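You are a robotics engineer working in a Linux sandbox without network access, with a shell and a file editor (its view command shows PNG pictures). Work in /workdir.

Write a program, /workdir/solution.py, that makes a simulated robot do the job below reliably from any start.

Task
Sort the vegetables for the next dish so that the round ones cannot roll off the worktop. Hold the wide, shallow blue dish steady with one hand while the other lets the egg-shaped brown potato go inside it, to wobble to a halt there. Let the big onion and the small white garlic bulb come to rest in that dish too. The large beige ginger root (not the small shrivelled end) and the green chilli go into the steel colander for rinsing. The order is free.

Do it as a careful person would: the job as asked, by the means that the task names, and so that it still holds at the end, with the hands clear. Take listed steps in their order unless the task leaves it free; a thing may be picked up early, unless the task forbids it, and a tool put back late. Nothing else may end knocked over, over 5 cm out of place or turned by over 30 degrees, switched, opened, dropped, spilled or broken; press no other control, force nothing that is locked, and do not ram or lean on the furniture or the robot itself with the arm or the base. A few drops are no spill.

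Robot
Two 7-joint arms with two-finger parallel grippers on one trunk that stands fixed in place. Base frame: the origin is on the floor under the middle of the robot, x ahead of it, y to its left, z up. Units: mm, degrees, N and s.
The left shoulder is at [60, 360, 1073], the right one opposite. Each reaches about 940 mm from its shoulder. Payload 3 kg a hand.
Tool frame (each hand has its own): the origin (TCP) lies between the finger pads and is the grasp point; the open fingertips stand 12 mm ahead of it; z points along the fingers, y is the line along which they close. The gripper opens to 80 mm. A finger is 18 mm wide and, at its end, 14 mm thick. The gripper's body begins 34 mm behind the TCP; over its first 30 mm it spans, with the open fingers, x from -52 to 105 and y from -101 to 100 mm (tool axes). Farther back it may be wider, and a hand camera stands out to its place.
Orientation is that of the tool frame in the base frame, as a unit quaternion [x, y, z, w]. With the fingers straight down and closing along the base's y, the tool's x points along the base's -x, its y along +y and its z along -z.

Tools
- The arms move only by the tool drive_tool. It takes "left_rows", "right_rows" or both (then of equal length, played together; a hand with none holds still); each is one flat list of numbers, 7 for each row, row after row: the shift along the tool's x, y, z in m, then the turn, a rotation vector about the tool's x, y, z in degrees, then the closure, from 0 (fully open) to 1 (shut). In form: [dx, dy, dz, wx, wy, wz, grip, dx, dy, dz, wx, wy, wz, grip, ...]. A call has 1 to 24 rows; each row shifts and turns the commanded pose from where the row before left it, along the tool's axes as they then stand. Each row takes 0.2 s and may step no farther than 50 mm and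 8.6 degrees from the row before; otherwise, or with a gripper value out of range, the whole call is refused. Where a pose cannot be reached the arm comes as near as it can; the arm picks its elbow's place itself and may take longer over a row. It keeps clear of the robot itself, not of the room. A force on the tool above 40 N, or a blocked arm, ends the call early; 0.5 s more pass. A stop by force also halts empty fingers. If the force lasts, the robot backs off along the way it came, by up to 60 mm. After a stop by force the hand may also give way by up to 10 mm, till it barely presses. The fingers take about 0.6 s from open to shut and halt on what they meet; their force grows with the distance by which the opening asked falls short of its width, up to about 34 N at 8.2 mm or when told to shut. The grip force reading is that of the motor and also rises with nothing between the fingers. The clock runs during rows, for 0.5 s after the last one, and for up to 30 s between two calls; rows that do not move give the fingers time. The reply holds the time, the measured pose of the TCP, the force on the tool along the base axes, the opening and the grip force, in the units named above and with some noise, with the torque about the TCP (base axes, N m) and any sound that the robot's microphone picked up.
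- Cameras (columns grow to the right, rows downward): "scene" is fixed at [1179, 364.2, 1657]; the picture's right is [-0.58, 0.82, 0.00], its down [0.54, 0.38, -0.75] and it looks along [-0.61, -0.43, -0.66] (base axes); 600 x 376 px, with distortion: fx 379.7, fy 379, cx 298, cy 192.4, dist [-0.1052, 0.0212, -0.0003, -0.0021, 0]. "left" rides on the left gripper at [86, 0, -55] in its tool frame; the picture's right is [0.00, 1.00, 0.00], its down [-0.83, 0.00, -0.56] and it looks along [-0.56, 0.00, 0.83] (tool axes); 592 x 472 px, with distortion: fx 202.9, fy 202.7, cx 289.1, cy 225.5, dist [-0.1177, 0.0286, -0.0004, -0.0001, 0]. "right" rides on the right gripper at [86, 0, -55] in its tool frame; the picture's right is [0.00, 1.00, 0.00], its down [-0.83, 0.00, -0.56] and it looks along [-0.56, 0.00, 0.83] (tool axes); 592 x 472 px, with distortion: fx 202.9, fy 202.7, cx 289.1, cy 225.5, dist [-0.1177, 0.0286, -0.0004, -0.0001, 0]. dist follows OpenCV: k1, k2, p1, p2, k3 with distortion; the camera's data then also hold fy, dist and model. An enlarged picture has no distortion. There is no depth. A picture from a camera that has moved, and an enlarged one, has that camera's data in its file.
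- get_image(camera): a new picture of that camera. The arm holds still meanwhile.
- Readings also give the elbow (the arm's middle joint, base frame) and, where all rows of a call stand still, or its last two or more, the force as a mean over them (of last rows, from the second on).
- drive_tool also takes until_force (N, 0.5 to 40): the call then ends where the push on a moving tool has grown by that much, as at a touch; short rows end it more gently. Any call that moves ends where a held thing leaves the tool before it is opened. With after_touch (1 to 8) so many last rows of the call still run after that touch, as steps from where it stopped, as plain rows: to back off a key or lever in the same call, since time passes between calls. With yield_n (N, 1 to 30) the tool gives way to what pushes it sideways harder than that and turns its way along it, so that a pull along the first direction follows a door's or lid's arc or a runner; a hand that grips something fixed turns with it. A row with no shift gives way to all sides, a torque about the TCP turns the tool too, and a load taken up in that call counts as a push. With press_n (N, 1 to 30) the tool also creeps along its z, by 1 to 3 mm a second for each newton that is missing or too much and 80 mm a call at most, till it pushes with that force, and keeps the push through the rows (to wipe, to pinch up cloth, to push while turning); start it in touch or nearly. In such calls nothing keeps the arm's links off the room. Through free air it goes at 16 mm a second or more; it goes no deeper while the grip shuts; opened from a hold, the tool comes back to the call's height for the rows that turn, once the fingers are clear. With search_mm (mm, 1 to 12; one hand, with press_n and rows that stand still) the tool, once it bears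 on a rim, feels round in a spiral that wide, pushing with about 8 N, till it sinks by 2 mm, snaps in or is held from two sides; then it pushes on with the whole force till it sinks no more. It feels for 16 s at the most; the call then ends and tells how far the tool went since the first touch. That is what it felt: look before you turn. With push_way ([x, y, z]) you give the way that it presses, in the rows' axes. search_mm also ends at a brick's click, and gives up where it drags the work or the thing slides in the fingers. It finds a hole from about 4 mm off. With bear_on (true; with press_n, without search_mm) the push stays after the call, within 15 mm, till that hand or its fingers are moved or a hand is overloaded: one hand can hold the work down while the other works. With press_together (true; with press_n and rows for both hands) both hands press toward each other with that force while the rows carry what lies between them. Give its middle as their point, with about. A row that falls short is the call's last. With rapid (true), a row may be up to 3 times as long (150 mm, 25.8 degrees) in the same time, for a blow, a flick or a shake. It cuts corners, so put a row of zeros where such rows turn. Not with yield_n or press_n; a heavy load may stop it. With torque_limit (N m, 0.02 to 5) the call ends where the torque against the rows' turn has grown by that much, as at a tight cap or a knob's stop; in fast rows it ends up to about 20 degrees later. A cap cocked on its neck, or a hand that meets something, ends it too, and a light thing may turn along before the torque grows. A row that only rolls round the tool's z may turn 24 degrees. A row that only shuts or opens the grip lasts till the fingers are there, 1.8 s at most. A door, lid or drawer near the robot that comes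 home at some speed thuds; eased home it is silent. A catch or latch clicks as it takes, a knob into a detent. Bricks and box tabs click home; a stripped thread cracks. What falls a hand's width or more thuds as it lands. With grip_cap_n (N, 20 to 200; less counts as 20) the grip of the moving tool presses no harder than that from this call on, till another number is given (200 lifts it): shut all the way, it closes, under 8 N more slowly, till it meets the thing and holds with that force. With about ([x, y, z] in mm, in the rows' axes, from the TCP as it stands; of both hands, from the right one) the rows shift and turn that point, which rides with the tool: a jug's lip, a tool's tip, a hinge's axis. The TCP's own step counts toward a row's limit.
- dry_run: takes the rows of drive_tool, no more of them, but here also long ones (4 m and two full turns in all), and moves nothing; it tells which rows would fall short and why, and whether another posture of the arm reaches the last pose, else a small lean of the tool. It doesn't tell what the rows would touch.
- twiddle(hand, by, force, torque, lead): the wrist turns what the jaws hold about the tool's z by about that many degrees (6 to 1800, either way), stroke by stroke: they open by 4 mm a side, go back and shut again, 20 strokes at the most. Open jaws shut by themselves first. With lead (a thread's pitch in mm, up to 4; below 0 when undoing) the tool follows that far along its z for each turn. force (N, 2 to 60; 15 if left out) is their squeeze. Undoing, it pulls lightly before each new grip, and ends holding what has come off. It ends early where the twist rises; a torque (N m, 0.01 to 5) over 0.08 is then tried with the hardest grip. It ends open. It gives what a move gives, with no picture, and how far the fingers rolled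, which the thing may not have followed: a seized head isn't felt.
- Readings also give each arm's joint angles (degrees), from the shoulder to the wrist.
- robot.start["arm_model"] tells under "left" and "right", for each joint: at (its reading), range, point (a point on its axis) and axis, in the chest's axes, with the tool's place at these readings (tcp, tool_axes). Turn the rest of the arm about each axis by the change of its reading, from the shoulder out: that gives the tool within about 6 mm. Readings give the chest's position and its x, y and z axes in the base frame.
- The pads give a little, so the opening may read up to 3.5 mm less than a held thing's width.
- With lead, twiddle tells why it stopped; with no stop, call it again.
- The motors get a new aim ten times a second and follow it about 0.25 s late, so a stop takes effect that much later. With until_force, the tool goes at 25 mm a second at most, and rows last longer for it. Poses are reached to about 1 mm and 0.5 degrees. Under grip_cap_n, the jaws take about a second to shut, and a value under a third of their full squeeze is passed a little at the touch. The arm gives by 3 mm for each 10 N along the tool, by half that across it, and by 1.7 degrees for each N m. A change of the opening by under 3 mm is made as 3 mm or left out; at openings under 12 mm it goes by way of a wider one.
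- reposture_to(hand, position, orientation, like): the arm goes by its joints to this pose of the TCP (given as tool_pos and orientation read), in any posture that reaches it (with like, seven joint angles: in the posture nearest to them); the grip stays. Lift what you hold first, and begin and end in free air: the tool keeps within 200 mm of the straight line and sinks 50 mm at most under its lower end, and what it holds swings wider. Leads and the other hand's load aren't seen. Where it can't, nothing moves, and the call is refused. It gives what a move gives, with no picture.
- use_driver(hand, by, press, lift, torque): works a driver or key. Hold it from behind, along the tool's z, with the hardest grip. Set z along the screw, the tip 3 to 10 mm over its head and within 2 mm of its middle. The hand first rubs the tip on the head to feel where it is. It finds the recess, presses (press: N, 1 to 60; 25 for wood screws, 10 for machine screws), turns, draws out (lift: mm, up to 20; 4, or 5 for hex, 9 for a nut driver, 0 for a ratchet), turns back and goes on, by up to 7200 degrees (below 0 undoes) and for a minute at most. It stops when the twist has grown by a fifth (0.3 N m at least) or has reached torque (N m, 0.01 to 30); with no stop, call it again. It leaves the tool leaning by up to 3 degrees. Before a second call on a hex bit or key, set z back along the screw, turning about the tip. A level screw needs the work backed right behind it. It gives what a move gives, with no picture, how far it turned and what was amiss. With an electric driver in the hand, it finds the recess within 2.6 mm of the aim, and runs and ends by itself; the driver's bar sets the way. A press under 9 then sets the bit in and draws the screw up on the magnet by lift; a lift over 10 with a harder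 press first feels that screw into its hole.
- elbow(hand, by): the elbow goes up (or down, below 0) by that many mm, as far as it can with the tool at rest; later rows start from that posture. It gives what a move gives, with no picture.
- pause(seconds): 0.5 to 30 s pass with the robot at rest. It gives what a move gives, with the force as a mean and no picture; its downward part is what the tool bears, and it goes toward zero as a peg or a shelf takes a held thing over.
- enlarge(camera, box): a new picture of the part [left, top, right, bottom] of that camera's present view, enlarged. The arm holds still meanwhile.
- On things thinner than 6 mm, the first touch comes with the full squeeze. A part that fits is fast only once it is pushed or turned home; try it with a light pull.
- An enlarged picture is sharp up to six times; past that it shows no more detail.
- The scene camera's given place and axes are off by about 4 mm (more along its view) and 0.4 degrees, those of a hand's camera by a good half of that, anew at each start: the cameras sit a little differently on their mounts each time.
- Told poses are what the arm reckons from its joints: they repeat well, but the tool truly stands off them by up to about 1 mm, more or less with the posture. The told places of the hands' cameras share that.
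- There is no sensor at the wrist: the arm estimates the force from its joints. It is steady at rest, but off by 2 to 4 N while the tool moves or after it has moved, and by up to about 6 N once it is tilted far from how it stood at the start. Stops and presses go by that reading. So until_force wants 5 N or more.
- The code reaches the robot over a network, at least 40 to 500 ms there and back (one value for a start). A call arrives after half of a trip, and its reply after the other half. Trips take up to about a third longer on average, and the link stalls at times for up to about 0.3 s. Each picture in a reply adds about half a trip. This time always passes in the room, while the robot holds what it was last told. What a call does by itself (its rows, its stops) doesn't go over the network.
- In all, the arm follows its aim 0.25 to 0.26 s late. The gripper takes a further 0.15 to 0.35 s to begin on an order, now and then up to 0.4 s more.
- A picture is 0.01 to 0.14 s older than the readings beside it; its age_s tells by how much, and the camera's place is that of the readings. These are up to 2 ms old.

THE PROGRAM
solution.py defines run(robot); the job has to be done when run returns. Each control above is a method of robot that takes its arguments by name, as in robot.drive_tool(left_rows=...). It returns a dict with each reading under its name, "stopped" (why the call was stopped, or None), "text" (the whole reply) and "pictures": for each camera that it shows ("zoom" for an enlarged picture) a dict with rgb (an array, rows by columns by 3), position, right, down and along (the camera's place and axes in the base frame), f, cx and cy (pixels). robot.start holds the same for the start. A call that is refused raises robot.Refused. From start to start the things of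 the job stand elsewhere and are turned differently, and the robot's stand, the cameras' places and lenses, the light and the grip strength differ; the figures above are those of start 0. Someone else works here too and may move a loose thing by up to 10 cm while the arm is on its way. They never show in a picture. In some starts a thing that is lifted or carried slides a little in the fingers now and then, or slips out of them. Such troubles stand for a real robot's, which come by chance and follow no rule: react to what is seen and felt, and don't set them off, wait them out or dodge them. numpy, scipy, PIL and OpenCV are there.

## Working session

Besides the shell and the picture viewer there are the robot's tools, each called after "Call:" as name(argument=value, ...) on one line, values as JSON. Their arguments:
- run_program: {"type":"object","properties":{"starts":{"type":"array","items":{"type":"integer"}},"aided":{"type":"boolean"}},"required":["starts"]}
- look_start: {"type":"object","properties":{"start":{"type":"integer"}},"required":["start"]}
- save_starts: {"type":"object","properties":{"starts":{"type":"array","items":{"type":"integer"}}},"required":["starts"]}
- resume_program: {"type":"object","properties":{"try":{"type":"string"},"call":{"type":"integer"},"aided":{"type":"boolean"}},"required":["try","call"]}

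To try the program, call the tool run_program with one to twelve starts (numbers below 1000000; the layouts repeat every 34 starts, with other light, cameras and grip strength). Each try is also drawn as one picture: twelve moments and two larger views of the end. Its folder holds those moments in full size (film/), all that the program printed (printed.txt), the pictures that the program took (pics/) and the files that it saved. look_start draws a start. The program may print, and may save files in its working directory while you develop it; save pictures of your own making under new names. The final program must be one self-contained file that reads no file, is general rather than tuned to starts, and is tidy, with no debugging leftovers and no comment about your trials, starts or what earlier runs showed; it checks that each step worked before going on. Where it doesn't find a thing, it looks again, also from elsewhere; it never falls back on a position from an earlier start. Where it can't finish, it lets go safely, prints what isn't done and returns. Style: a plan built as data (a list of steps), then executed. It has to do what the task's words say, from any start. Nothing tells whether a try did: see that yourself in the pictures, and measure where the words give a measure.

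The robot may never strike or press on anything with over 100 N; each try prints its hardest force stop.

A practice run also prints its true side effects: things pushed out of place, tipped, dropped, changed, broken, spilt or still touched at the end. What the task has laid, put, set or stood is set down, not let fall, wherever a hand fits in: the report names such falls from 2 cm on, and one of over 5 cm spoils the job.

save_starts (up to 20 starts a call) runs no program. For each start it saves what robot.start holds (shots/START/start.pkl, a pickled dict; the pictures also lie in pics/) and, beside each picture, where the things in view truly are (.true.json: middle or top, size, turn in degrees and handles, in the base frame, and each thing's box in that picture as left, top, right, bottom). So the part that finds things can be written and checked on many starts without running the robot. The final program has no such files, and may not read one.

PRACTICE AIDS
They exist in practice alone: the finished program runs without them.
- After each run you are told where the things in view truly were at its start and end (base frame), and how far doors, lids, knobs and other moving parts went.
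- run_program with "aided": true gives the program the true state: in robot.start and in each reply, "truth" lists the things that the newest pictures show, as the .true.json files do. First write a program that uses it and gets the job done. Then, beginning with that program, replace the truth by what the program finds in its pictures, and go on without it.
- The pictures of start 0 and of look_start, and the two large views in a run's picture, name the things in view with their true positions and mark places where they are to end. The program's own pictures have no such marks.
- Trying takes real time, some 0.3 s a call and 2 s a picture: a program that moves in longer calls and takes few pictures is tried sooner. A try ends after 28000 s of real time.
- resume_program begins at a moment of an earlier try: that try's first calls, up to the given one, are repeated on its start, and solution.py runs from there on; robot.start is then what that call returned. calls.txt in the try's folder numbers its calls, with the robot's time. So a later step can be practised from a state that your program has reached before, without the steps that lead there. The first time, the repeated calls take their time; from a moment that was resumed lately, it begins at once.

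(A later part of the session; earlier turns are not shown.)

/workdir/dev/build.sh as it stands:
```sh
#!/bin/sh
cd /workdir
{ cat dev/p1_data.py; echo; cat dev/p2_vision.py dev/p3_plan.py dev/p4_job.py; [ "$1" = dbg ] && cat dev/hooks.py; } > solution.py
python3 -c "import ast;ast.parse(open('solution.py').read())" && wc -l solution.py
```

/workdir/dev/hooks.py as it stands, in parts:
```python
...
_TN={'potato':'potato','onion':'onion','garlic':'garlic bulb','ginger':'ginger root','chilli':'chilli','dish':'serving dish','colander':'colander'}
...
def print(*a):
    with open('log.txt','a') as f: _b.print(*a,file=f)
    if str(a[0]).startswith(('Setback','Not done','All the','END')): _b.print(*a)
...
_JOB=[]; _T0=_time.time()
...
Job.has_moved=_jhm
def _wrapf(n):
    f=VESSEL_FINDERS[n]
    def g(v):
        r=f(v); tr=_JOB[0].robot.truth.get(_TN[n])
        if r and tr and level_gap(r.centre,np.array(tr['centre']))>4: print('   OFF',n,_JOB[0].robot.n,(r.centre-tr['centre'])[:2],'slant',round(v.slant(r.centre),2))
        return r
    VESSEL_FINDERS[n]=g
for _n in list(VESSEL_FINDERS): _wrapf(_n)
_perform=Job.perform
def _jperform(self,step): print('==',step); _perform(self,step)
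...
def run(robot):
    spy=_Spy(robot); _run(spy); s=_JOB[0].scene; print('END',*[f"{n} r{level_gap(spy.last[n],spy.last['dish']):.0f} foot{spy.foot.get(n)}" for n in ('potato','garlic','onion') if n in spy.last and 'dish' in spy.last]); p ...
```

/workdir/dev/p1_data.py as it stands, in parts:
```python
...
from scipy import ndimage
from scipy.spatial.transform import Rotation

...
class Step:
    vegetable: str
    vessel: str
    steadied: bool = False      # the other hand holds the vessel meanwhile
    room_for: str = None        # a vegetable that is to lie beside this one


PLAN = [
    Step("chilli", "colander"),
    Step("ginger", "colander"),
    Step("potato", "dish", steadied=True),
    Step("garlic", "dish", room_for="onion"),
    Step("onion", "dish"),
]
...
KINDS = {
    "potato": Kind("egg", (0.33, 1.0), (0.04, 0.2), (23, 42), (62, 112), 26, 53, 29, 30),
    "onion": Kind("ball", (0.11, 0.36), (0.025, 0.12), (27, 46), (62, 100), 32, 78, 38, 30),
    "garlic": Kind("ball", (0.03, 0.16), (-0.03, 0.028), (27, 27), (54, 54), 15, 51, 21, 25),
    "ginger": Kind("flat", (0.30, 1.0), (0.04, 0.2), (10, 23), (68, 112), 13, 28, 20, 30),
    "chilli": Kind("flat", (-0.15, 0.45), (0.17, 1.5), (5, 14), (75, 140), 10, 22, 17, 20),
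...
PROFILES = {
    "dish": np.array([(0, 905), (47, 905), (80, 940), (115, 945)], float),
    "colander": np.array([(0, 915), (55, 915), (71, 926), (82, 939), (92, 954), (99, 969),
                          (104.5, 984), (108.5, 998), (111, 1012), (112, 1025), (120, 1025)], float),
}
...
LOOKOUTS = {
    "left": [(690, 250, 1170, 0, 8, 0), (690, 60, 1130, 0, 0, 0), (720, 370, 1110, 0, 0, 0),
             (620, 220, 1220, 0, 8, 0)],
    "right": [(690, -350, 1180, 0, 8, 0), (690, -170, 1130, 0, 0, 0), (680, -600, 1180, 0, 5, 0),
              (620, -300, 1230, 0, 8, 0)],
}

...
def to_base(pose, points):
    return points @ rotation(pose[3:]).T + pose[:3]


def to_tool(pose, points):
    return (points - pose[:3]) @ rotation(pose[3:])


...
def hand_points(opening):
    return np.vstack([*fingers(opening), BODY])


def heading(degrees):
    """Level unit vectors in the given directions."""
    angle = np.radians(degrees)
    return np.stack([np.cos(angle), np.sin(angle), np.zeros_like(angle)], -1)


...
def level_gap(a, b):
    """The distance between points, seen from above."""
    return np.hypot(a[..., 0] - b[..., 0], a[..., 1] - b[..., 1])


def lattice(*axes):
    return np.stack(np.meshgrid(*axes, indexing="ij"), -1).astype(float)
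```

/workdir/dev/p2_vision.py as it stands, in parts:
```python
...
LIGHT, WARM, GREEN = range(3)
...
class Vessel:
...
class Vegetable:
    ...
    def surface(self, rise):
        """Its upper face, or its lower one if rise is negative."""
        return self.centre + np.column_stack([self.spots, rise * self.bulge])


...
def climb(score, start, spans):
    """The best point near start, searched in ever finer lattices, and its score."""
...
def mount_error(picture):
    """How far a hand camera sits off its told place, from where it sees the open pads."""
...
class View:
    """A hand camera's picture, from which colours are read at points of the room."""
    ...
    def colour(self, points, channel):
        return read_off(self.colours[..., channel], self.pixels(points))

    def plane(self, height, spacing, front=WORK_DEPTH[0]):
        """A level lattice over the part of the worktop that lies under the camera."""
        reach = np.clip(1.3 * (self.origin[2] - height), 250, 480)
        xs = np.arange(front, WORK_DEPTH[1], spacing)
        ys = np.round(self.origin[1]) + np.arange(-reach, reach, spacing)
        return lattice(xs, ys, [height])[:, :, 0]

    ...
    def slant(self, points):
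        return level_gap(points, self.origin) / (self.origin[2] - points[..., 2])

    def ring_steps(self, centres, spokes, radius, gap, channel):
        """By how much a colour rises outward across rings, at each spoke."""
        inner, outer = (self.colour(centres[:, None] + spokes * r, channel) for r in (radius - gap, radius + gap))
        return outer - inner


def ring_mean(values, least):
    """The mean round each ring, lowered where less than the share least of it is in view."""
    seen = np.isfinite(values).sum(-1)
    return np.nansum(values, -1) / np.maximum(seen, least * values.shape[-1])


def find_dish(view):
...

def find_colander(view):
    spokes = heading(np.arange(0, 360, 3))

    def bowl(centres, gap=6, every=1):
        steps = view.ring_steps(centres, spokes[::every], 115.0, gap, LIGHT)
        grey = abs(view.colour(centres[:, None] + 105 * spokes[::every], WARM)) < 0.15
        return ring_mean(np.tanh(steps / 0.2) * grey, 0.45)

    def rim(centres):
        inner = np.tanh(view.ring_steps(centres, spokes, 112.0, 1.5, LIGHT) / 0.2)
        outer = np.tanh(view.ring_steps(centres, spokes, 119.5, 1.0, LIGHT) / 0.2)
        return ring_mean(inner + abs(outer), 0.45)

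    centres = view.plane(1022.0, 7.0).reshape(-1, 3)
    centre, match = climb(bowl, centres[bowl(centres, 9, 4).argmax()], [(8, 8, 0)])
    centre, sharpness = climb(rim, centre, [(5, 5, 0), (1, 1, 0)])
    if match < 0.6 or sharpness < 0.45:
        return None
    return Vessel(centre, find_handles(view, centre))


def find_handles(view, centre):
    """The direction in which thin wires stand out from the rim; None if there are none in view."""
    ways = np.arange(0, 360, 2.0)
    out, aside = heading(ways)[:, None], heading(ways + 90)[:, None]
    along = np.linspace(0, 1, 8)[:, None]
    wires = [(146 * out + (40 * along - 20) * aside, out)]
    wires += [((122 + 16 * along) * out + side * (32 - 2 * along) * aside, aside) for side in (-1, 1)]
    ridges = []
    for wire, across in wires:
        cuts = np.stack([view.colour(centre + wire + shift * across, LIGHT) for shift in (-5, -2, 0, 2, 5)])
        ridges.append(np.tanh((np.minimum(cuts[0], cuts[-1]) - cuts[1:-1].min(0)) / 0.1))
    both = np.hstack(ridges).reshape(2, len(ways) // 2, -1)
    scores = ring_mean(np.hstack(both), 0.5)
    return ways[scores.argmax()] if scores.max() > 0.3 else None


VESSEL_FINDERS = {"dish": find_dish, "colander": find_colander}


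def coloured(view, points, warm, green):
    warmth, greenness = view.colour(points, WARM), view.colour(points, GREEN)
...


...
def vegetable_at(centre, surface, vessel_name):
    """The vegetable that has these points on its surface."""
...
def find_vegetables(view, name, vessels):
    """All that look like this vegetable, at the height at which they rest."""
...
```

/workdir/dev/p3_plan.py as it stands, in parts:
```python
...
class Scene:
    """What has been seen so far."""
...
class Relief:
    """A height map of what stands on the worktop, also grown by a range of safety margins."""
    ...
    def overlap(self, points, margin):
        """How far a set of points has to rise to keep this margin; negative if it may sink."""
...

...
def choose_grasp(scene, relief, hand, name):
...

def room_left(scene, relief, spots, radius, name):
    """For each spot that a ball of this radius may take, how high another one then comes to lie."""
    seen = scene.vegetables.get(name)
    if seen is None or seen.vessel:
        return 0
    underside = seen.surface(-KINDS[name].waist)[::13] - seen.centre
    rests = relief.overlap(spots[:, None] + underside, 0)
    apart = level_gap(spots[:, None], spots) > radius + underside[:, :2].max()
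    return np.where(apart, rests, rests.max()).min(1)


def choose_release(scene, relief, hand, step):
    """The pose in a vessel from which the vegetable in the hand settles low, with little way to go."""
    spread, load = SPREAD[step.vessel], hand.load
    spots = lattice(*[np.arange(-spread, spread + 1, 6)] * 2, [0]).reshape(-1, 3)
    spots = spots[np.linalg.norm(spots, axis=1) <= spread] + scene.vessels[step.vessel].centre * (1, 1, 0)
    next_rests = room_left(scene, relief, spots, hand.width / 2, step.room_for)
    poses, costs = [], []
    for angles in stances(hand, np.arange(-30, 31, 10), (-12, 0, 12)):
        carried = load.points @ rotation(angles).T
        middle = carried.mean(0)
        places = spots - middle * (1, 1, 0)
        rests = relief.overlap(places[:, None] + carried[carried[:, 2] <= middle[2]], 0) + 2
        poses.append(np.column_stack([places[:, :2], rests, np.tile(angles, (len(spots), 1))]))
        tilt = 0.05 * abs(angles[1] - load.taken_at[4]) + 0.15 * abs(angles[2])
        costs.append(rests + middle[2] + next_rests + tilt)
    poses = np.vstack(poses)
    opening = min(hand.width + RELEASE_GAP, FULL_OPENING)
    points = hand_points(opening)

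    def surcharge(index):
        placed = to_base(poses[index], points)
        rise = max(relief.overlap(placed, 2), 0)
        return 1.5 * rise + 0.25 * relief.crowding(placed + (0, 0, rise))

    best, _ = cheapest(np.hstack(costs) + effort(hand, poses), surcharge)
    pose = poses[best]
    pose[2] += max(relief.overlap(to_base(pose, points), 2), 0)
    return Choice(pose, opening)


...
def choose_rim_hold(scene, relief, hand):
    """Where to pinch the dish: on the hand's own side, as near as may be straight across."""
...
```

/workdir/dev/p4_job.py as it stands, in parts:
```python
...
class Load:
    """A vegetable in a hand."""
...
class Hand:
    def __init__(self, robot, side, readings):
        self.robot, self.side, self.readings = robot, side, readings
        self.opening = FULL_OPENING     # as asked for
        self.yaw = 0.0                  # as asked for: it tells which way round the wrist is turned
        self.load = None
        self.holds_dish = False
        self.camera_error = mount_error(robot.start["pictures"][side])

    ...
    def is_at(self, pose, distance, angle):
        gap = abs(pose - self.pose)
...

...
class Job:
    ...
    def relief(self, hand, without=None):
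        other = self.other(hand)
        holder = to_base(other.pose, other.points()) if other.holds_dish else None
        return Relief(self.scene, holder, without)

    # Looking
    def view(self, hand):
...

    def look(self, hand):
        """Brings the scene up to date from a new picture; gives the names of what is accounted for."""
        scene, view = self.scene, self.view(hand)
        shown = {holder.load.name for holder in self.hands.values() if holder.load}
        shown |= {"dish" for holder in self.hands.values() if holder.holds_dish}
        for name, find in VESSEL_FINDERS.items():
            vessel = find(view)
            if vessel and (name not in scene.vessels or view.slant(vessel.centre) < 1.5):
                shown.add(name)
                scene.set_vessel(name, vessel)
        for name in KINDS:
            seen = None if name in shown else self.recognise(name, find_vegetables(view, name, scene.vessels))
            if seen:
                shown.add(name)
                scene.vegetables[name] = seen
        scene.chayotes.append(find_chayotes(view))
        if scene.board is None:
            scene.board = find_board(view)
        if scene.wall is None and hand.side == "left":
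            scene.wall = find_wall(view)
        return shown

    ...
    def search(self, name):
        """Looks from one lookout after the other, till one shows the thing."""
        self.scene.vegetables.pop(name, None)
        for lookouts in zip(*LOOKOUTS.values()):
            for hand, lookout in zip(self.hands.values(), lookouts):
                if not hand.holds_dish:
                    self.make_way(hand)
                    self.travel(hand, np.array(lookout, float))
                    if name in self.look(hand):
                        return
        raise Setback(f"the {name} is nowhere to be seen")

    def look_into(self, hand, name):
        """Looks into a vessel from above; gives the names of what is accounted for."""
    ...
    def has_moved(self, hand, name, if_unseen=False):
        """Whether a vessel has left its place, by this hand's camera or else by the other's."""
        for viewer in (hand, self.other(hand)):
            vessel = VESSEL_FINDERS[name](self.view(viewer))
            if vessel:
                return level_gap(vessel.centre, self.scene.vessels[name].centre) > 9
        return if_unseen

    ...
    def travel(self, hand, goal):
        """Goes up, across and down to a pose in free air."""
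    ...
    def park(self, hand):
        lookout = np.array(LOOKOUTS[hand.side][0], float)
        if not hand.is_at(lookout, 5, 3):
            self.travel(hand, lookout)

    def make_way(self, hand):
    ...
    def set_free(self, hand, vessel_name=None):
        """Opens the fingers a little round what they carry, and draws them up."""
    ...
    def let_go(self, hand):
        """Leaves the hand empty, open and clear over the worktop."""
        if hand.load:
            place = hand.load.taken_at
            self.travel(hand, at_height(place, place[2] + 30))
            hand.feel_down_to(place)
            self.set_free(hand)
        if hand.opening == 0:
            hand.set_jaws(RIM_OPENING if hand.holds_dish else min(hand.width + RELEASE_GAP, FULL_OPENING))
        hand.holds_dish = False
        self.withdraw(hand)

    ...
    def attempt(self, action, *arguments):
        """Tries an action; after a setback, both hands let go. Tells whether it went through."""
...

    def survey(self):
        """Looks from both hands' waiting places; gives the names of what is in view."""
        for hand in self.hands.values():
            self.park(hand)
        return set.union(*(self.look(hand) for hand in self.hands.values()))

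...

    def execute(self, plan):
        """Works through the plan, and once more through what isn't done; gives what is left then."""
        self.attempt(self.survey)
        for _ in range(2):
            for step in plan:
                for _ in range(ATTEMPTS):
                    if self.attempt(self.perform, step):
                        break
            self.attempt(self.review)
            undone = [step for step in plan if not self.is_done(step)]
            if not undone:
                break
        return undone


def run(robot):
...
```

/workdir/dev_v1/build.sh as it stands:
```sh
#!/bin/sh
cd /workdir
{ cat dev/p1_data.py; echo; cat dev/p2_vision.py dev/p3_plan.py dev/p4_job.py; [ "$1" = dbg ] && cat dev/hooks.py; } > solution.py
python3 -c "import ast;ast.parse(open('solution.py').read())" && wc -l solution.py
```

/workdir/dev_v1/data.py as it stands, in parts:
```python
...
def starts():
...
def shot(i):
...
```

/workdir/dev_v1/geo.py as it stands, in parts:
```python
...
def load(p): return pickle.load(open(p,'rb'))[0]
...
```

View /workdir/view/o.png

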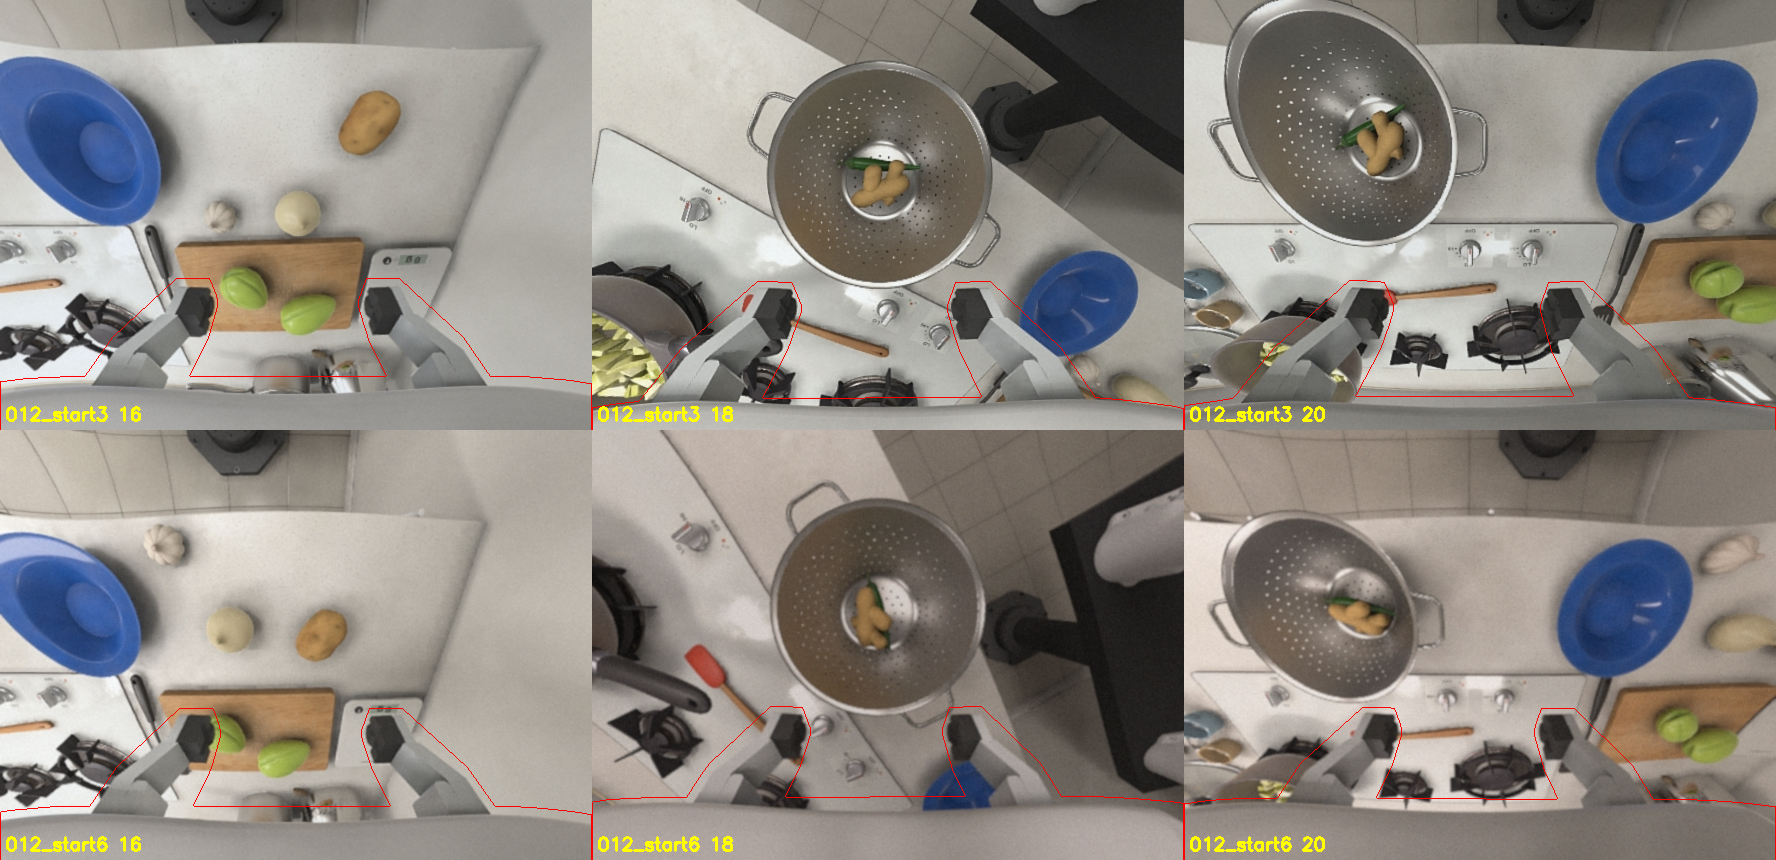

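```bash
cd /workdir && cat dev/data.py; cat > dev/t_col.py <<'EOF'
import sys,glob,time,pickle; sys.dont_write_bytecode=True
exec(''.join(open(f'/workdir/dev/{f}.py').read() for f in ('p1_data','p2_vision')))
np.set_printoptions(precision=2,suppress=True,linewidth=200)
def views(pat='0[1-9]*'):
    for run in sorted(glob.glob(f'/workdir/runs/{pat}')):
        last={}
        for f in sorted(glob.glob(run+'/v*.pkl')):
            p,err,parts,truth,ves=pickle.load(open(f,'rb'))
            last.update(truth)
            yield f[14:-4],View(p,err,parts),truth,dict(last),{k:Vessel(*v) for k,v in ves.items()}
def roundness(view,height,inner,outer,spacing=2.0):
    points=view.plane(height,spacing)
    shade=view.colour(points,LIGHT)
    slopes=np.gradient(shade)
    edges=(slopes[0]+1j*slopes[1])**2
    seen=np.isfinite(edges)
    edges=np.nan_to_num(edges/(abs(edges)+0.02**2))
    off=lattice(*[np.arange(-outer-1,outer+2,spacing)]*2)@(1,1j)
    ring=(inner<=abs(off))&(abs(off)<=outer)
    from scipy.signal import fftconvolve
    total=fftconvolve(edges,ring*np.exp(-2j*np.angle(off)),'same').real
    share=fftconvolve(seen*1.,ring*1.,'same')
    sc=total/np.maximum(share,0.5*ring.sum())
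    i=np.unravel_index(sc.argmax(),sc.shape)
    return points[i],sc[i]
if __name__=='__main__':
    rows=[]
    for name,v,truth,last,ves in views():
        if 'colander' not in last: tc=np.array([680,-480,1022.])
        else: tc=np.array([*last['colander']['centre'][:2],1022.])
        share=np.isfinite(v.colour(tc+116*heading(np.arange(0,360,5.)),LIGHT)).mean()
        if v.origin[2]<1050: continue
        c,s=roundness(v,1022.,109,121)
        old=find_colander(v)
        ins=c+heading(np.arange(0,360,5.))*102
        rows.append((name,share,v.slant(tc),level_gap(c,tc),s,np.nanmedian(v.colour(ins,LIGHT)),np.nanmedian(v.colour(ins,WARM)),-1 if old is None else level_gap(old.centre,tc)))
    pickle.dump(rows,open('/tmp/col.pkl','wb'))
    good=[r for r in rows if r[3]<8]; bad=[r for r in rows if r[3]>=8]
    print(len(good),'good; lowest:'); [print(r[0],np.array(r[1:])) for r in sorted(good,key=lambda r:r[4])[:25]]
    print(len(bad),'bad; highest:'); [print(r[0],np.array(r[1:])) for r in sorted(bad,key=lambda r:-r[4])[:14]]
    print('missed though visible'); [print(r[0],np.array(r[1:])) for r in bad if r[1]>0.4 and r[2]<1.5]
EOF
time python3 dev/t_col.py 2>&1 | grep -v -i warn | tail -70
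```

```text
import json,pickle,glob,os,numpy as np
def starts():
    return sorted(int(os.path.basename(p)) for p in glob.glob('/workdir/shots/*'))
def shot(i):
    s=pickle.load(open(f'/workdir/shots/{i}/start.pkl','rb')); th={}
    for c in ('scene','left','right'):
        for t in json.load(open(f'/workdir/shots/{i}/pics/000_{c}.true.json'))['things']: th[t['name']]=t
    return s,th
  edges=np.nan_to_num(edges/(abs(edges)+0.02**2))
88 good; lowest:
011_start1/v08 [ 0.32  1.75  2.    0.41 -0.8   0.03 -1.  ]
011_start4/v05 [ 0.79  0.74  1.    0.58 -0.52  0.01  0.56]
012_start5/v12 [ 0.68  0.65  3.16  0.58 -0.75  0.01  1.58]
011_start3/v11 [ 0.6   0.77  2.83  0.6  -0.66  0.02  1.03]
011_start3/v12 [ 1.    0.2   1.    0.6  -0.66  0.17  1.68]
011_start3/v05 [ 0.71  0.78  2.24  0.6  -0.4   0.01  1.03]
011_start3/v13 [ 1.    0.2   3.    0.61 -0.66  0.18  3.04]
012_start3/v12 [ 0.62  0.77  2.    0.61 -0.68  0.02  1.25]
011_start1/v10 [ 0.68  0.78  2.24  0.61 -0.7   0.01  0.9 ]
011_start4/v07 [ 0.79  0.76  1.41  0.61 -0.33  0.01  1.27]
010_start0/v10 [ 0.68  0.77  2.    0.62 -0.8   0.02  1.6 ]
012_start7/v12 [ 0.51  0.88  2.    0.62 -0.3   0.01  3.05]
011_start1/v11 [ 1.    0.21  3.64  0.62 -0.69  0.15  2.15]
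011_start1/v12 [ 1.    0.21  3.64  0.63 -0.69  0.15  2.15]
011_start2/v11 [ 1.    0.19  3.69  0.64 -0.76  0.24 -1.  ]
011_start2/v12 [ 1.    0.19  3.69  0.64 -0.76  0.25 -1.  ]
012_start5/v05 [ 0.76  0.75  3.    0.65 -0.23  0.01  1.35]
011_start4/v16 [ 0.67  0.79  2.83  0.65 -0.32  0.01  2.15]
010_start0/v11 [ 1.    0.2   0.27  0.65 -0.81  0.22 -1.  ]
011_start2/v05 [ 0.79  0.76  1.    0.66 -0.33  0.01  0.56]
010_start0/v12 [ 1.    0.2   0.14  0.66 -0.69  0.21 -1.  ]
012_start7/v02 [ 0.88  0.77  4.07  0.66 -0.63  0.01  2.67]
012_start7/v41 [ 0.88  0.77  4.03  0.67 -0.69  0.02  1.92]
011_start1/v05 [ 0.79  0.79  2.    0.68 -0.27  0.01  1.95]
012_start7/v31 [ 0.88  0.77  2.09  0.68 -0.68  0.02  1.97]
437 bad; highest:
010_start0/v142 [  0.     3.37 492.55   0.5   -0.59  -0.09  -1.  ]
010_start0/v130 [  0.     3.36 493.64   0.5   -0.6   -0.12  -1.  ]
010_start0/v132 [  0.     3.38 494.19   0.5   -0.59  -0.12  -1.  ]
012_start3/v23 [  0.     3.44 509.04   0.5   -0.51  -0.1   -1.  ]
012_start5/v14 [  0.     3.41 522.24   0.49  -0.53  -0.1   -1.  ]
012_start5/v19 [  0.     3.41 522.24   0.49  -0.5   -0.19  -1.  ]
010_start0/v122 [  0.     3.39 495.7    0.49  -0.6   -0.09  -1.  ]
010_start0/v120 [  0.     3.39 494.46   0.49  -0.61  -0.15  -1.  ]
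012_start5/v07 [  0.     3.41 521.42   0.49  -0.5   -0.08  -1.  ]
012_start6/v01 [  0.     3.69 764.67   0.49  -0.38   0.47  -1.  ]
010_start0/v124 [  0.     3.4  493.76   0.49  -0.61  -0.12  -1.  ]
012_start3/v16 [  0.     3.44 509.17   0.49  -0.54  -0.1   -1.  ]
010_start0/v113 [  0.     3.38 496.92   0.49  -0.64  -0.13  -1.  ]
010_start0/v140 [  0.     3.38 493.07   0.49  -0.59  -0.09  -1.  ]
missed though visible
real	0m43.422s
user	0m38.594s
sys	0m4.176s
```

```bash
cd /workdir && python3 - <<'EOF'
p='dev/p2_vision.py'
s=open(p).read()
a=s.index('def find_colander(view):'); b=s.index('def find_handles(')
s=s[:a]+'''def find_colander(view):
    """Steel mirrors what is near it, so the colander is found by the edges that run round its rim."""
    points = view.plane(1022.0, 2.0)
    ahead, aside = np.gradient(view.colour(points, LIGHT))
    edges = np.nan_to_num(ahead + 1j * aside) ** 2
    edges *= coloured(view, points, (-0.15, 0.3), (-0.1, 0.1)) / (abs(edges) + 0.02 ** 2)
    offsets = lattice(*[np.arange(-122, 123, 2)] * 2) @ (1, 1j)
    ring = (abs(abs(offsets) - 115) <= 6) * np.exp(-2j * np.angle(offsets))
    in_view = np.maximum(fftconvolve(np.isfinite(ahead + aside), abs(ring), "same"), 0.55 * abs(ring).sum())
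    matches = fftconvolve(edges, ring, "same").real / in_view
    spokes = heading(np.arange(0, 360, 3))

    def rim(centres):
        inner = np.tanh(view.ring_steps(centres, spokes, 112.0, 1.5, LIGHT) / 0.2)
        outer = np.tanh(view.ring_steps(centres, spokes, 119.5, 1.0, LIGHT) / 0.2)
        return ring_mean(inner + abs(outer), 0.45)

    centre, sharpness = climb(rim, points.reshape(-1, 3)[matches.argmax()], [(5, 5, 0), (1, 1, 0)])
    if matches.max() < 0.47 or sharpness < 0.45:
        return None
    return Vessel(centre, find_handles(view, centre))


'''+s[b:]
open(p,'w').write(s)
p='dev/p1_data.py'
s=open(p).read()
s=s.replace('from scipy.spatial.transform','from scipy.signal import fftconvolve\nfrom scipy.spatial.transform')
open(p,'w').write(s)
EOF
cat > dev/t_col2.py <<'EOF'
import sys; sys.path.insert(0,'/workdir/dev'); sys.dont_write_bytecode=True
src=open('/workdir/dev/t_col.py').read().split('def roundness')[0].replace("open(f'/workdir/dev/{f}.py').read()","open(f'/workdir/dev/{f}.py').read().replace('    if matches.max() < 0','    G.append((matches.max(),sharpness,centre))\\n    if matches.max() < 0')")
G=[]; exec(src)
from data import starts,shot
def allviews():
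    for name,v,truth,last,ves in views():
        yield name,v,last.get('colander',{'centre':[680,-480]})['centre']
    for i in starts():
        s,th=shot(i)
        for side in ('left','right'):
            if 'colander' in th: yield f'shot{i}{side}',View(s['pictures'][side],mount_error(s['pictures'][side]),[]),th['colander']['centre']
rows=[]
for name,v,tc in allviews():
    tc=np.array([*tc[:2],1022.]); share=np.isfinite(v.colour(tc+116*heading(np.arange(0,360,5.)),LIGHT)).mean()
    r=find_colander(v); m,sh,c=G[-1]
    rows.append((name,share,v.slant(tc),level_gap(c,tc),m,sh,r is not None,-1 if r is None or r.handles is None else r.handles))
good=[r for r in rows if r[3]<8]; bad=[r for r in rows if r[3]>=8]
print(len(good),'good; max err',max(r[3] for r in good if r[6]),'lowest:'); [print(r[0],np.array(r[1:])) for r in sorted(good,key=lambda r:r[4])[:10]]
print('least sharp',[round(r[5],2) for r in sorted(good,key=lambda r:r[5])[:8]],'handles',sorted({r[7] for r in good}))
print(len(bad),'bad; highest:'); [print(r[0],np.array(r[1:])) for r in sorted(bad,key=lambda r:-r[4])[:8]]
print('missed though visible'); [print(r[0],np.array(r[1:])) for r in rows if not r[6] and r[1]>0.5 and 0<r[2]<1.5]
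EOF
time python3 dev/t_col2.py 2>&1 | tail -50
```

```text
166 good; max err 7.345913127851078 lowest:
011_start1/v08 [ 0.32  1.75  3.75  0.38  0.85  0.   -1.  ]
shot72right [ 1.    1.51  0.96  0.48  0.54  1.   -1.  ]
shot11right [ 1.    1.61  4.05  0.49  0.62  1.   -1.  ]
shot78right [ 1.    1.3   0.64  0.51  0.7   1.   -1.  ]
shot70right [ 1.    1.26  0.04  0.54  0.7   1.   -1.  ]
shot39right [ 1.    1.21  2.55  0.56  0.69  1.   -1.  ]
shot119right [ 1.    1.22  3.8   0.56  0.69  1.   -1.  ]
shot110right [ 1.    1.18  1.5   0.56  0.77  1.   -1.  ]
shot80right [ 1.    1.14  0.9   0.57  0.63  1.   -1.  ]
011_start4/v05 [ 0.79  0.74  1.8   0.57  1.24  1.   94.  ]
least sharp [np.float64(0.54), np.float64(0.62), np.float64(0.62), np.float64(0.63), np.float64(0.65), np.float64(0.69), np.float64(0.69), np.float64(0.69)] handles [-1, np.float64(64.0), np.float64(78.0), np.float64(88.0), np.float64(90.0), np.float64(92.0), np.float64(94.0), np.float64(96.0)]
606 bad; highest:
shot106right [ 1.    1.28 10.65  0.64  0.68  1.   -1.  ]
shot17left [  0.58   2.02 510.41   0.47   0.43   0.    -1.  ]
shot48left [  0.58   2.04 498.94   0.45   0.45   0.    -1.  ]
shot10left [  0.61   1.89 502.02   0.44   0.39   0.    -1.  ]
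shot108left [  0.17   2.57 431.64   0.41   0.41   0.    -1.  ]
shot34left [  0.58   2.07 516.62   0.41   0.41   0.    -1.  ]
010_start0/v08 [  0.17   1.91 297.19   0.41   0.5    0.    -1.  ]
shot40left [  0.64   2.09 500.13   0.4    0.48   0.    -1.  ]
missed though visible
real	0m38.330s
user	0m36.758s
sys	0m1.465s
```

```bash
cd /workdir && python3 - <<'EOF'
p='dev/p2_vision.py'
s=open(p).read()
s=s.replace("matches.max() < 0.47 or","matches.max() < 0.5 or")
s=s.replace('''VESSEL_FINDERS = {"dish": find_dish, "colander": find_colander}
''','''def find_vessel(view, name):
    """The vessel, if it is seen steeply enough for its place to be trusted; else None."""
    vessel = find_dish(view) if name == "dish" else find_colander(view)
    return vessel if vessel and view.slant(vessel.centre) < 1.5 else None
''')
open(p,'w').write(s)
EOF
cat >> dev/t_col2.py <<'EOF'
print([(r[0],round(r[1],2),r[7]) for r in good if r[7]>0 and abs(r[7]-90)>4]); print(sum(r[7]<0 for r in good if r[0][0]=='0'))
EOF
python3 dev/t_col2.py 2>&1 | tail -2; grep -h "LOOK\|choose_rel" runs/012_start7/log.txt | sed -n '20,34p' | cut -c1-170; grep -h "truth moved" runs/012_start*/log.txt | grep -E "dish|colander"
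```

```text
[('011_start2/v10', np.float64(0.68), np.float64(96.0)), ('011_start4/v07', np.float64(0.79), np.float64(96.0)), ('011_start4/v16', np.float64(0.67), np.float64(64.0)), ('012_start3/v05', np.float64(0.71), np.float64(78.0))]
6
LOOK v27 left garlic~[ 1.8 -0.3]
LOOK v28 left garlic~[ 1.8 -0.5]
choose_release left ['garlic'] [ 681.   -38.7  958.5 -165.    10.     0. ] open 67 cost 0.0 w None (1.1s)
LOOK v32 left dish~[2.  0.7] garlic@dis~[-5.6  2.8] potato@dis~[ 2.4 -1.9]
LOOK v33 left dish~[1.8 0.6] garlic@dis~[-5.6  2.9] potato@dis~[ 2.2 -2. ]
LOOK v34 left onion~[1.9 1.3]
LOOK v35 left onion~[1.9 1.1]
choose_release left ['onion'] [ 791.4  -45.1  970.4 -165.    30.   -12. ] open 80 cost 0.0 w None (1.4s)
LOOK v38 left dish~[1.8 0.7] garlic@dis~[-4.6  2.8] onion@dis~[ 0.5 -1.3] potato@dis~[ 0.5 -2.2]
LOOK v39 left dish~[1.8 0.8] garlic@dis~[-5.4  3.8] onion@dis~[ 0.4 -1.2] potato@dis~[ 0.6 -2.2]
LOOK v40 left dish~[-2.2 -1.3] garlic@dis~[-7.8 -8. ] onion@dis~[-0.9 -4.2] potato@dis~[ 5.6 -2.4]
LOOK v41 right chilli@col~[-2.4 -1.9] colander~[-1.8  0.8] dish~[-3.5  2.4] garlic@dis~[-6.7  4.8] ginger@col~[ 0.2 -7.3] potato@dis~[-0.6 -1.4]
LOOK v42 right dish~[ 0.8 -0.8] garlic@dis~[-2.7  8.3] onion@dis~[-0.3 -1.8] potato@dis~[ 0.3 -3.3]
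```

```bash
cd /workdir && python3 - <<'EOF'
def sub(path, old, new, count=1):
    s=open(path).read(); assert s.count(old)>=1, (path, old[:60]); open(path,'w').write(s.replace(old,new,count))
p='dev/p1_data.py'
sub(p,'''    steadied: bool = False      # the other hand holds the vessel meanwhile
    room_for: str = None        # a vegetable that is to lie beside this one
''','''    seat: tuple = None          # its place from the vessel's middle; the lowest free one if None
    steadied: bool = False      # the other hand holds the vessel meanwhile
''')
sub(p,'''PLAN = [
    Step("chilli", "colander"),
    Step("ginger", "colander"),
    Step("potato", "dish", steadied=True),
    Step("garlic", "dish", room_for="onion"),
''','''# The garlic goes to one side of the dish's floor and stops the potato from taking all of it.
PLAN = [
    Step("chilli", "colander"),
    Step("ginger", "colander"),
    Step("garlic", "dish", seat=(-18, -24)),
    Step("potato", "dish", steadied=True),
''')
p='dev/p3_plan.py'
s=open(p).read()
a=s.index('def room_left('); b=s.index('def choose_release(')
s=s[:a]+s[b:]
s=s.replace('''    spots = spots[np.linalg.norm(spots, axis=1) <= spread] + scene.vessels[step.vessel].centre * (1, 1, 0)
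    next_rests = room_left(scene, relief, spots, hand.width / 2, step.room_for)
''','''    spots = spots[np.linalg.norm(spots, axis=1) <= spread]
    astray = 2 * level_gap(spots, np.array(step.seat)) if step.seat else 0
    spots += scene.vessels[step.vessel].centre * (1, 1, 0)
''').replace("middle[2] + next_rests + tilt","middle[2] + astray + tilt")
open(p,'w').write(s)
p='dev/p4_job.py'
sub(p,'''        other = self.other(hand)
        holder = to_base(other.pose, other.points()) if other.holds_dish else None
        return Relief(self.scene, holder, without)
''','''        """What this hand has to keep clear of, the other one holding the dish or else waiting."""
        other = self.other(hand)
        pose = other.pose if other.holds_dish else LOOKOUTS[other.side][0]
        return Relief(self.scene, to_base(pose, other.points()), without)
''')
sub(p,'''        for name, find in VESSEL_FINDERS.items():
            vessel = find(view)
            if vessel and (name not in scene.vessels or view.slant(vessel.centre) < 1.5):
''','''        for name in PROFILES:
            vessel = find_vessel(view, name)
            if vessel:
''')
sub(p,'''            if seen:
                shown.add(name)
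                scene.vegetables[name] = seen
''','''            if seen:
                shown.add(name)
                # In a vessel, things hide each other's outlines unless they are seen from above.
                if seen.vessel is None or view.slant(seen.centre) < 0.7 or name not in scene.vegetables:
                    scene.vegetables[name] = seen
''')
sub(p,"vessel = VESSEL_FINDERS[name](self.view(viewer))","vessel = find_vessel(self.view(viewer), name)")
sub(p,"self.travel(hand, np.array(lookout, float))","self.travel(hand, lookout)")
sub(p,'''        lookout = np.array(LOOKOUTS[hand.side][0], float)
        if not hand.is_at(lookout, 5, 3):
            self.travel(hand, lookout)
''','''        if not hand.is_at(LOOKOUTS[hand.side][0], 5, 3):
            self.travel(hand, LOOKOUTS[hand.side][0])
''')
sub(p,'''            self.set_free(hand)
        if hand.opening == 0:''','''            self.set_free(hand)
        if hand.holds_dish:
            with suppress(Setback):
                self.park(self.other(hand))
        if hand.opening == 0:''')
s=open(p).read()
a=s.index('    def survey(self):'); b=s.index('    def execute(')
s=s[:a]+'''    def clear_hands(self):
        for hand in self.hands.values():
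            self.park(hand)

    def survey(self):
        self.clear_hands()
        for hand in self.hands.values():
            self.look(hand)

    def review(self):
        """Looks into the dish once more, and forgets what should be there but isn't in view."""
        if "dish" in self.scene.vessels:
            shown = self.look_into(self.hands["left" if self.scene.vessels["dish"].centre[1] > 0 else "right"], "dish")
            self.scene.vegetables = {name: seen for name, seen in self.scene.vegetables.items()
                                     if name in shown or seen.vessel != "dish"}

'''+s[b:]
s=s.replace('''            if not undone:
                break
        return undone
''','''            if not undone:
                break
        self.attempt(self.clear_hands)
        return undone
''')
open(p,'w').write(s)
p='dev/p1_data.py'
sub(p,'''    "left": [(690, 250, 1170, 0, 8, 0), (690, 60, 1130, 0, 0, 0), (720, 370, 1110, 0, 0, 0),
             (620, 220, 1220, 0, 8, 0)],
    "right": [(690, -350, 1180, 0, 8, 0), (690, -170, 1130, 0, 0, 0), (680, -600, 1180, 0, 5, 0),
              (620, -300, 1230, 0, 8, 0)],
''','''    "left": np.array([(690, 250, 1170, 0, 8, 0), (690, 60, 1130, 0, 0, 0),
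                      (720, 370, 1110, 0, 0, 0), (620, 220, 1220, 0, 8, 0)], float),
    "right": np.array([(690, -350, 1180, 0, 8, 0), (690, -170, 1130, 0, 0, 0),
                       (680, -600, 1180, 0, 5, 0), (620, -300, 1230, 0, 8, 0)], float),
''')
p='dev/hooks.py'
s=open(p).read()
a=s.index('def _wrapf(n):'); b=s.index('_perform=Job.perform')
s=s[:a]+'''_fv=find_vessel
def find_vessel(v,n):
    r=_fv(v,n); tr=_JOB[0].robot.truth.get(_TN[n])
    if r and tr and level_gap(r.centre,np.array(tr['centre']))>5: print('   OFF',n,_JOB[0].robot.n,(r.centre-tr['centre'])[:2],'slant',round(v.slant(r.centre),2))
    return r
'''+s[b:]
s=s.replace("foot{spy.foot.get(n)}","z{spy.last[n][2]:.0f}")
open(p,'w').write(s)
EOF
cat > dev/t_plan.py <<'EOF'
import sys,time,types; sys.path.insert(0,'/workdir/dev'); sys.dont_write_bytecode=True
import pickle
exec(''.join(open(f'/workdir/dev/{f}.py').read() for f in ('p1_data','p2_vision','p3_plan','p4_job')))
np.set_printoptions(precision=0,suppress=True,linewidth=200)
from scipy.spatial import cKDTree
def load(run,n):
    p,err,parts,truth,ves=pickle.load(open(f'/workdir/runs/{run}/v{int(n):02d}.pkl','rb')); return View(p,err,parts)
V={'potato':find_vegetables(load('010_start0',16),'potato',{})[0],'garlic':find_vegetables(load('012_start6',33),'garlic',{})[0],'onion':find_vegetables(load('012_start6',42),'onion',{})[0]}
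H=lambda side,pose,**k: types.SimpleNamespace(side=side,pose=np.array(pose,float),**k)
def trial(dish,col,plan):
    sc=Scene(vessels={'dish':Vessel(np.array([*dish,944.])),'colander':Vessel(np.array([*col,1022.]),90.)},board=col[0]+180.,wall=590)
    out=[]
    for step in plan:
        n=step.vegetable; k=KINDS[n]; L=H('left',(690,250,1170,0,8,0)); R=H('right',(690,-350,1170,0,8,0))
        g=choose_grasp(Scene(vegetables={n:V[n]}),Relief(Scene()),L,n)
        surf=np.vstack([V[n].surface(-k.waist)[::13],V[n].surface(k.waist)[::13]])
        L=H('left',g.pose,width=g.width,load=Load(n,to_tool(g.pose,surf),g.pose,64))
        hp=to_base(LOOKOUTS['right'][0],hand_points(80)); ex=''
        if step.steadied:
            hold=choose_rim_hold(sc,Relief(sc,None,'dish'),R); hp=to_base(hold.pose,hand_points(23)); ex=f' hold{hold.pose[3]:.0f}'
        rel=Relief(sc,hp); r=choose_release(sc,rel,L,step)
        pts=to_base(r.pose,L.load.points); fall=-rel.overlap(pts,0)
        if step.steadied: ex+=f" gap{min(cKDTree(hp).query(to_base(r.pose,hand_points(80))+(0,0,dz))[0].min() for dz in range(0,130,10)):.0f}"
        sc.vegetables[n]=vegetable_at(pts.mean(0)-(0,0,fall),pts,'dish')
        out.append(f"{n[0]}{(pts.mean(0)-(*dish,0))[:2]} bot{pts[:,2].min()-fall:.0f}+{fall:.0f} {r.pose[3:]}{ex}")
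    print(dish,' | '.join(out))
D=(((640,-50),(630,-480)),((690,-100),(680,-530)),((740,-50),(730,-480)),((740,-100),(730,-530)),((667,0),(680,-430)))
for plan in eval(sys.argv[1]):
    print(plan)
    for dish,col in D: trial(dish,col,[Step({'g':'garlic','p':'potato','o':'onion'}[n],'dish',seat,n=='p') for n,seat in plan])
EOF
python3 dev/t_plan.py "[[('g',(-18,-24)),('p',None),('o',None)],[('g',(-30,-6)),('p',None),('o',None)],[('g',(0,-30)),('p',None),('o',None)],[('o',(24,-18)),('p',None),('g',None)],[('g',(-30,-12)),('o',(30,-12)),('p',None)]]"
```

```text
[('g', (-18, -24)), ('p', None), ('o', None)]
(640, -50) g[-18. -24.] bot905+8 [30. 10. 12.] | p[ 6. 30.] bot986+-64 [-75. -20.   0.] hold15 gap18 | o[-60.  -0.] bot935+2 [-150.   30.    0.]
(690, -100) g[-18. -24.] bot907+7 [30.  0. 12.] | p[ 6. 30.] bot986+-64 [-75. -20.   0.] hold20 gap16 | o[-60.   6.] bot935+2 [-165.   30.    0.]
(740, -50) g[-18. -24.] bot908+6 [ 30. -10.  12.] | p[ 6. 30.] bot922+2 [-75. -20.   0.] hold10 gap18 | o[-60.   6.] bot935+2 [45. 30. 12.]
(740, -100) g[-18. -24.] bot907+8 [ 30. -20.  12.] | p[ 0. 30.] bot920+2 [-75. -30.   0.] hold15 gap30 | o[-60.  -0.] bot932+2 [ 15. -30.   0.]
(667, 0) g[-18. -24.] bot905+8 [30. 10. 12.] | p[ 6. 30.] bot986+-64 [-75. -20.   0.] hold15 gap18 | o[-60.   0.] bot935+2 [-150.   30.    0.]
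[('g', (-30, -6)), ('p', None), ('o', None)]
(640, -50) g[-30.  -6.] bot905+8 [-15.  10.  12.] | p[18. 24.] bot986+-64 [-105.  -20.    0.] hold-10 gap17 | o[-12. -54.] bot932+2 [-135.   30.    0.]
(690, -100) g[-30.  -6.] bot909+6 [ 15. -20.   0.] | p[18. 24.] bot919+2 [-105.  -30.    0.] hold-10 gap27 | o[ -6. -54.] bot929+2 [-75. -30.   0.]
(740, -50) g[-30.  -6.] bot909+6 [ 15. -20.   0.] | p[12. 30.] bot922+2 [-90. -30.   0.] hold-10 gap29 | o[ 24. -48.] bot924+2 [-45. -30.   0.]
(740, -100) g[-30.  -6.] bot906+7 [ 15. -30.   0.] | p[-6. 36.] bot925+2 [-60. -30.  12.] hold-10 gap35 | o[ 12. -48.] bot920+2 [-45. -30.   0.]
(667, 0) g[-30.  -6.] bot905+8 [-15.  10.  12.] | p[18. 24.] bot986+-64 [-105.  -20.    0.] hold-10 gap17 | o[-12. -54.] bot932+2 [-135.   30.    0.]
[('g', (0, -30)), ('p', None), ('o', None)]
(640, -50) g[  0. -30.] bot905+4 [-90. -20.   0.] | p[-12.  30.] bot921+2 [-30. -10.   0.] hold5 gap12 | o[-54. -24.] bot934+2 [45. 30.  0.]
(690, -100) g[  0. -30.] bot905+4 [-90. -20.   0.] | p[ 6. 30.] bot919+2 [-60. -20.   0.] hold-15 gap18 | o[-48. -12.] bot927+2 [ 15. -10.   0.]
(740, -50) g[  0. -30.] bot905+9 [-105.  -20.  -12.] | p[ 0. 30.] bot919+2 [-75. -30.   0.] hold-30 gap22 | o[-54. -12.] bot933+-0 [-150.   20.    0.]
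(740, -100) g[ -0. -30.] bot905+15 [-15. -20.  12.] | p[ 0. 30.] bot919+2 [-75. -30.   0.] hold-30 gap22 | o[-54. -12.] bot929+2 [ 15. -20.   0.]
(667, 0) g[  0. -30.] bot905+4 [-90. -20.   0.] | p[ 6. 30.] bot922+2 [45. 10.  0.] hold5 gap14 | o[ 54. -18.] bot928+2 [-30. -10.   0.]
[('o', (24, -18)), ('p', None), ('g', None)]
(640, -50) o[ 24. -18.] bot905+2 [30. 10. 12.] | p[-6. 48.] bot935+2 [-105.    0.    0.] hold-25 gap15 | g[-36. -18.] bot929+-10 [ 30. -30.   0.]
(690, -100) o[ 24. -18.] bot905+2 [-30. -20.   0.] | p[-18.  42.] bot934+2 [-90. -10.   0.] hold-25 gap14 | g[-36. -36.] bot926+2 [-150.   10.  -12.]
(740, -50) o[ 24. -18.] bot905+2 [  0. -20.  12.] | p[-24.  36.] bot988+-55 [-90. -20.   0.] hold-25 gap17 | g[-48. -36.] bot938+2 [-150.   30.    0.]
(740, -100) o[ 24. -18.] bot905+2 [-165.   30.  -12.] | p[-24.  30.] bot988+-57 [-75. -30.   0.] hold-25 gap19 | g[-60. -24.] bot940+7 [-165.   30.    0.]
(667, 0) o[ 24. -18.] bot905+2 [45. 10. 12.] | p[-0. 60.] bot934+2 [-75.  10.   0.] hold-25 gap18 | g[-36.  -0.] bot913+2 [ 15. -20. -12.]
[('g', (-30, -12)), ('o', (30, -12)), ('p', None)]
(640, -50) g[-30. -12.] bot906+9 [ 0. 10. 12.] | o[ 30. -12.] bot912+2 [-165.   20.  -12.] | p[-12.  60.] bot934+2 [-60.  10.   0.] hold-15 gap18
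(690, -100) g[-30. -12.] bot909+6 [ 0.  0. 12.] | o[ 30. -12.] bot912+2 [ 15. -20.  12.] | p[-30.  48.] bot939+2 [-45.   0.   0.] hold-10 gap23
(740, -50) g[-30. -12.] bot910+6 [  0. -10.  12.] | o[ 30. -12.] bot916+2 [  0. -30.   0.] | p[-42.  48.] bot940+2 [-45.   0.   0.] hold-10 gap21
(740, -100) g[-30. -12.] bot909+6 [ 15. -20.  12.] | o[ 30. -12.] bot908+2 [-15. -30.   0.] | p[-18.  42.] bot935+2 [-75. -20.   0.] hold-10 gap26
(667, 0) g[-30. -12.] bot906+9 [ 0. 10. 12.] | o[ 30. -12.] bot912+2 [-165.   20.  -12.] | p[-12.  60.] bot934+2 [-60.  10.   0.] hold-15 gap18
```

```bash
cd /workdir && sed -i 's/seat=(-18, -24)/seat=(-30, -6)/' dev/p1_data.py && dev/build.sh dbg
```

```text
1282 solution.py
```

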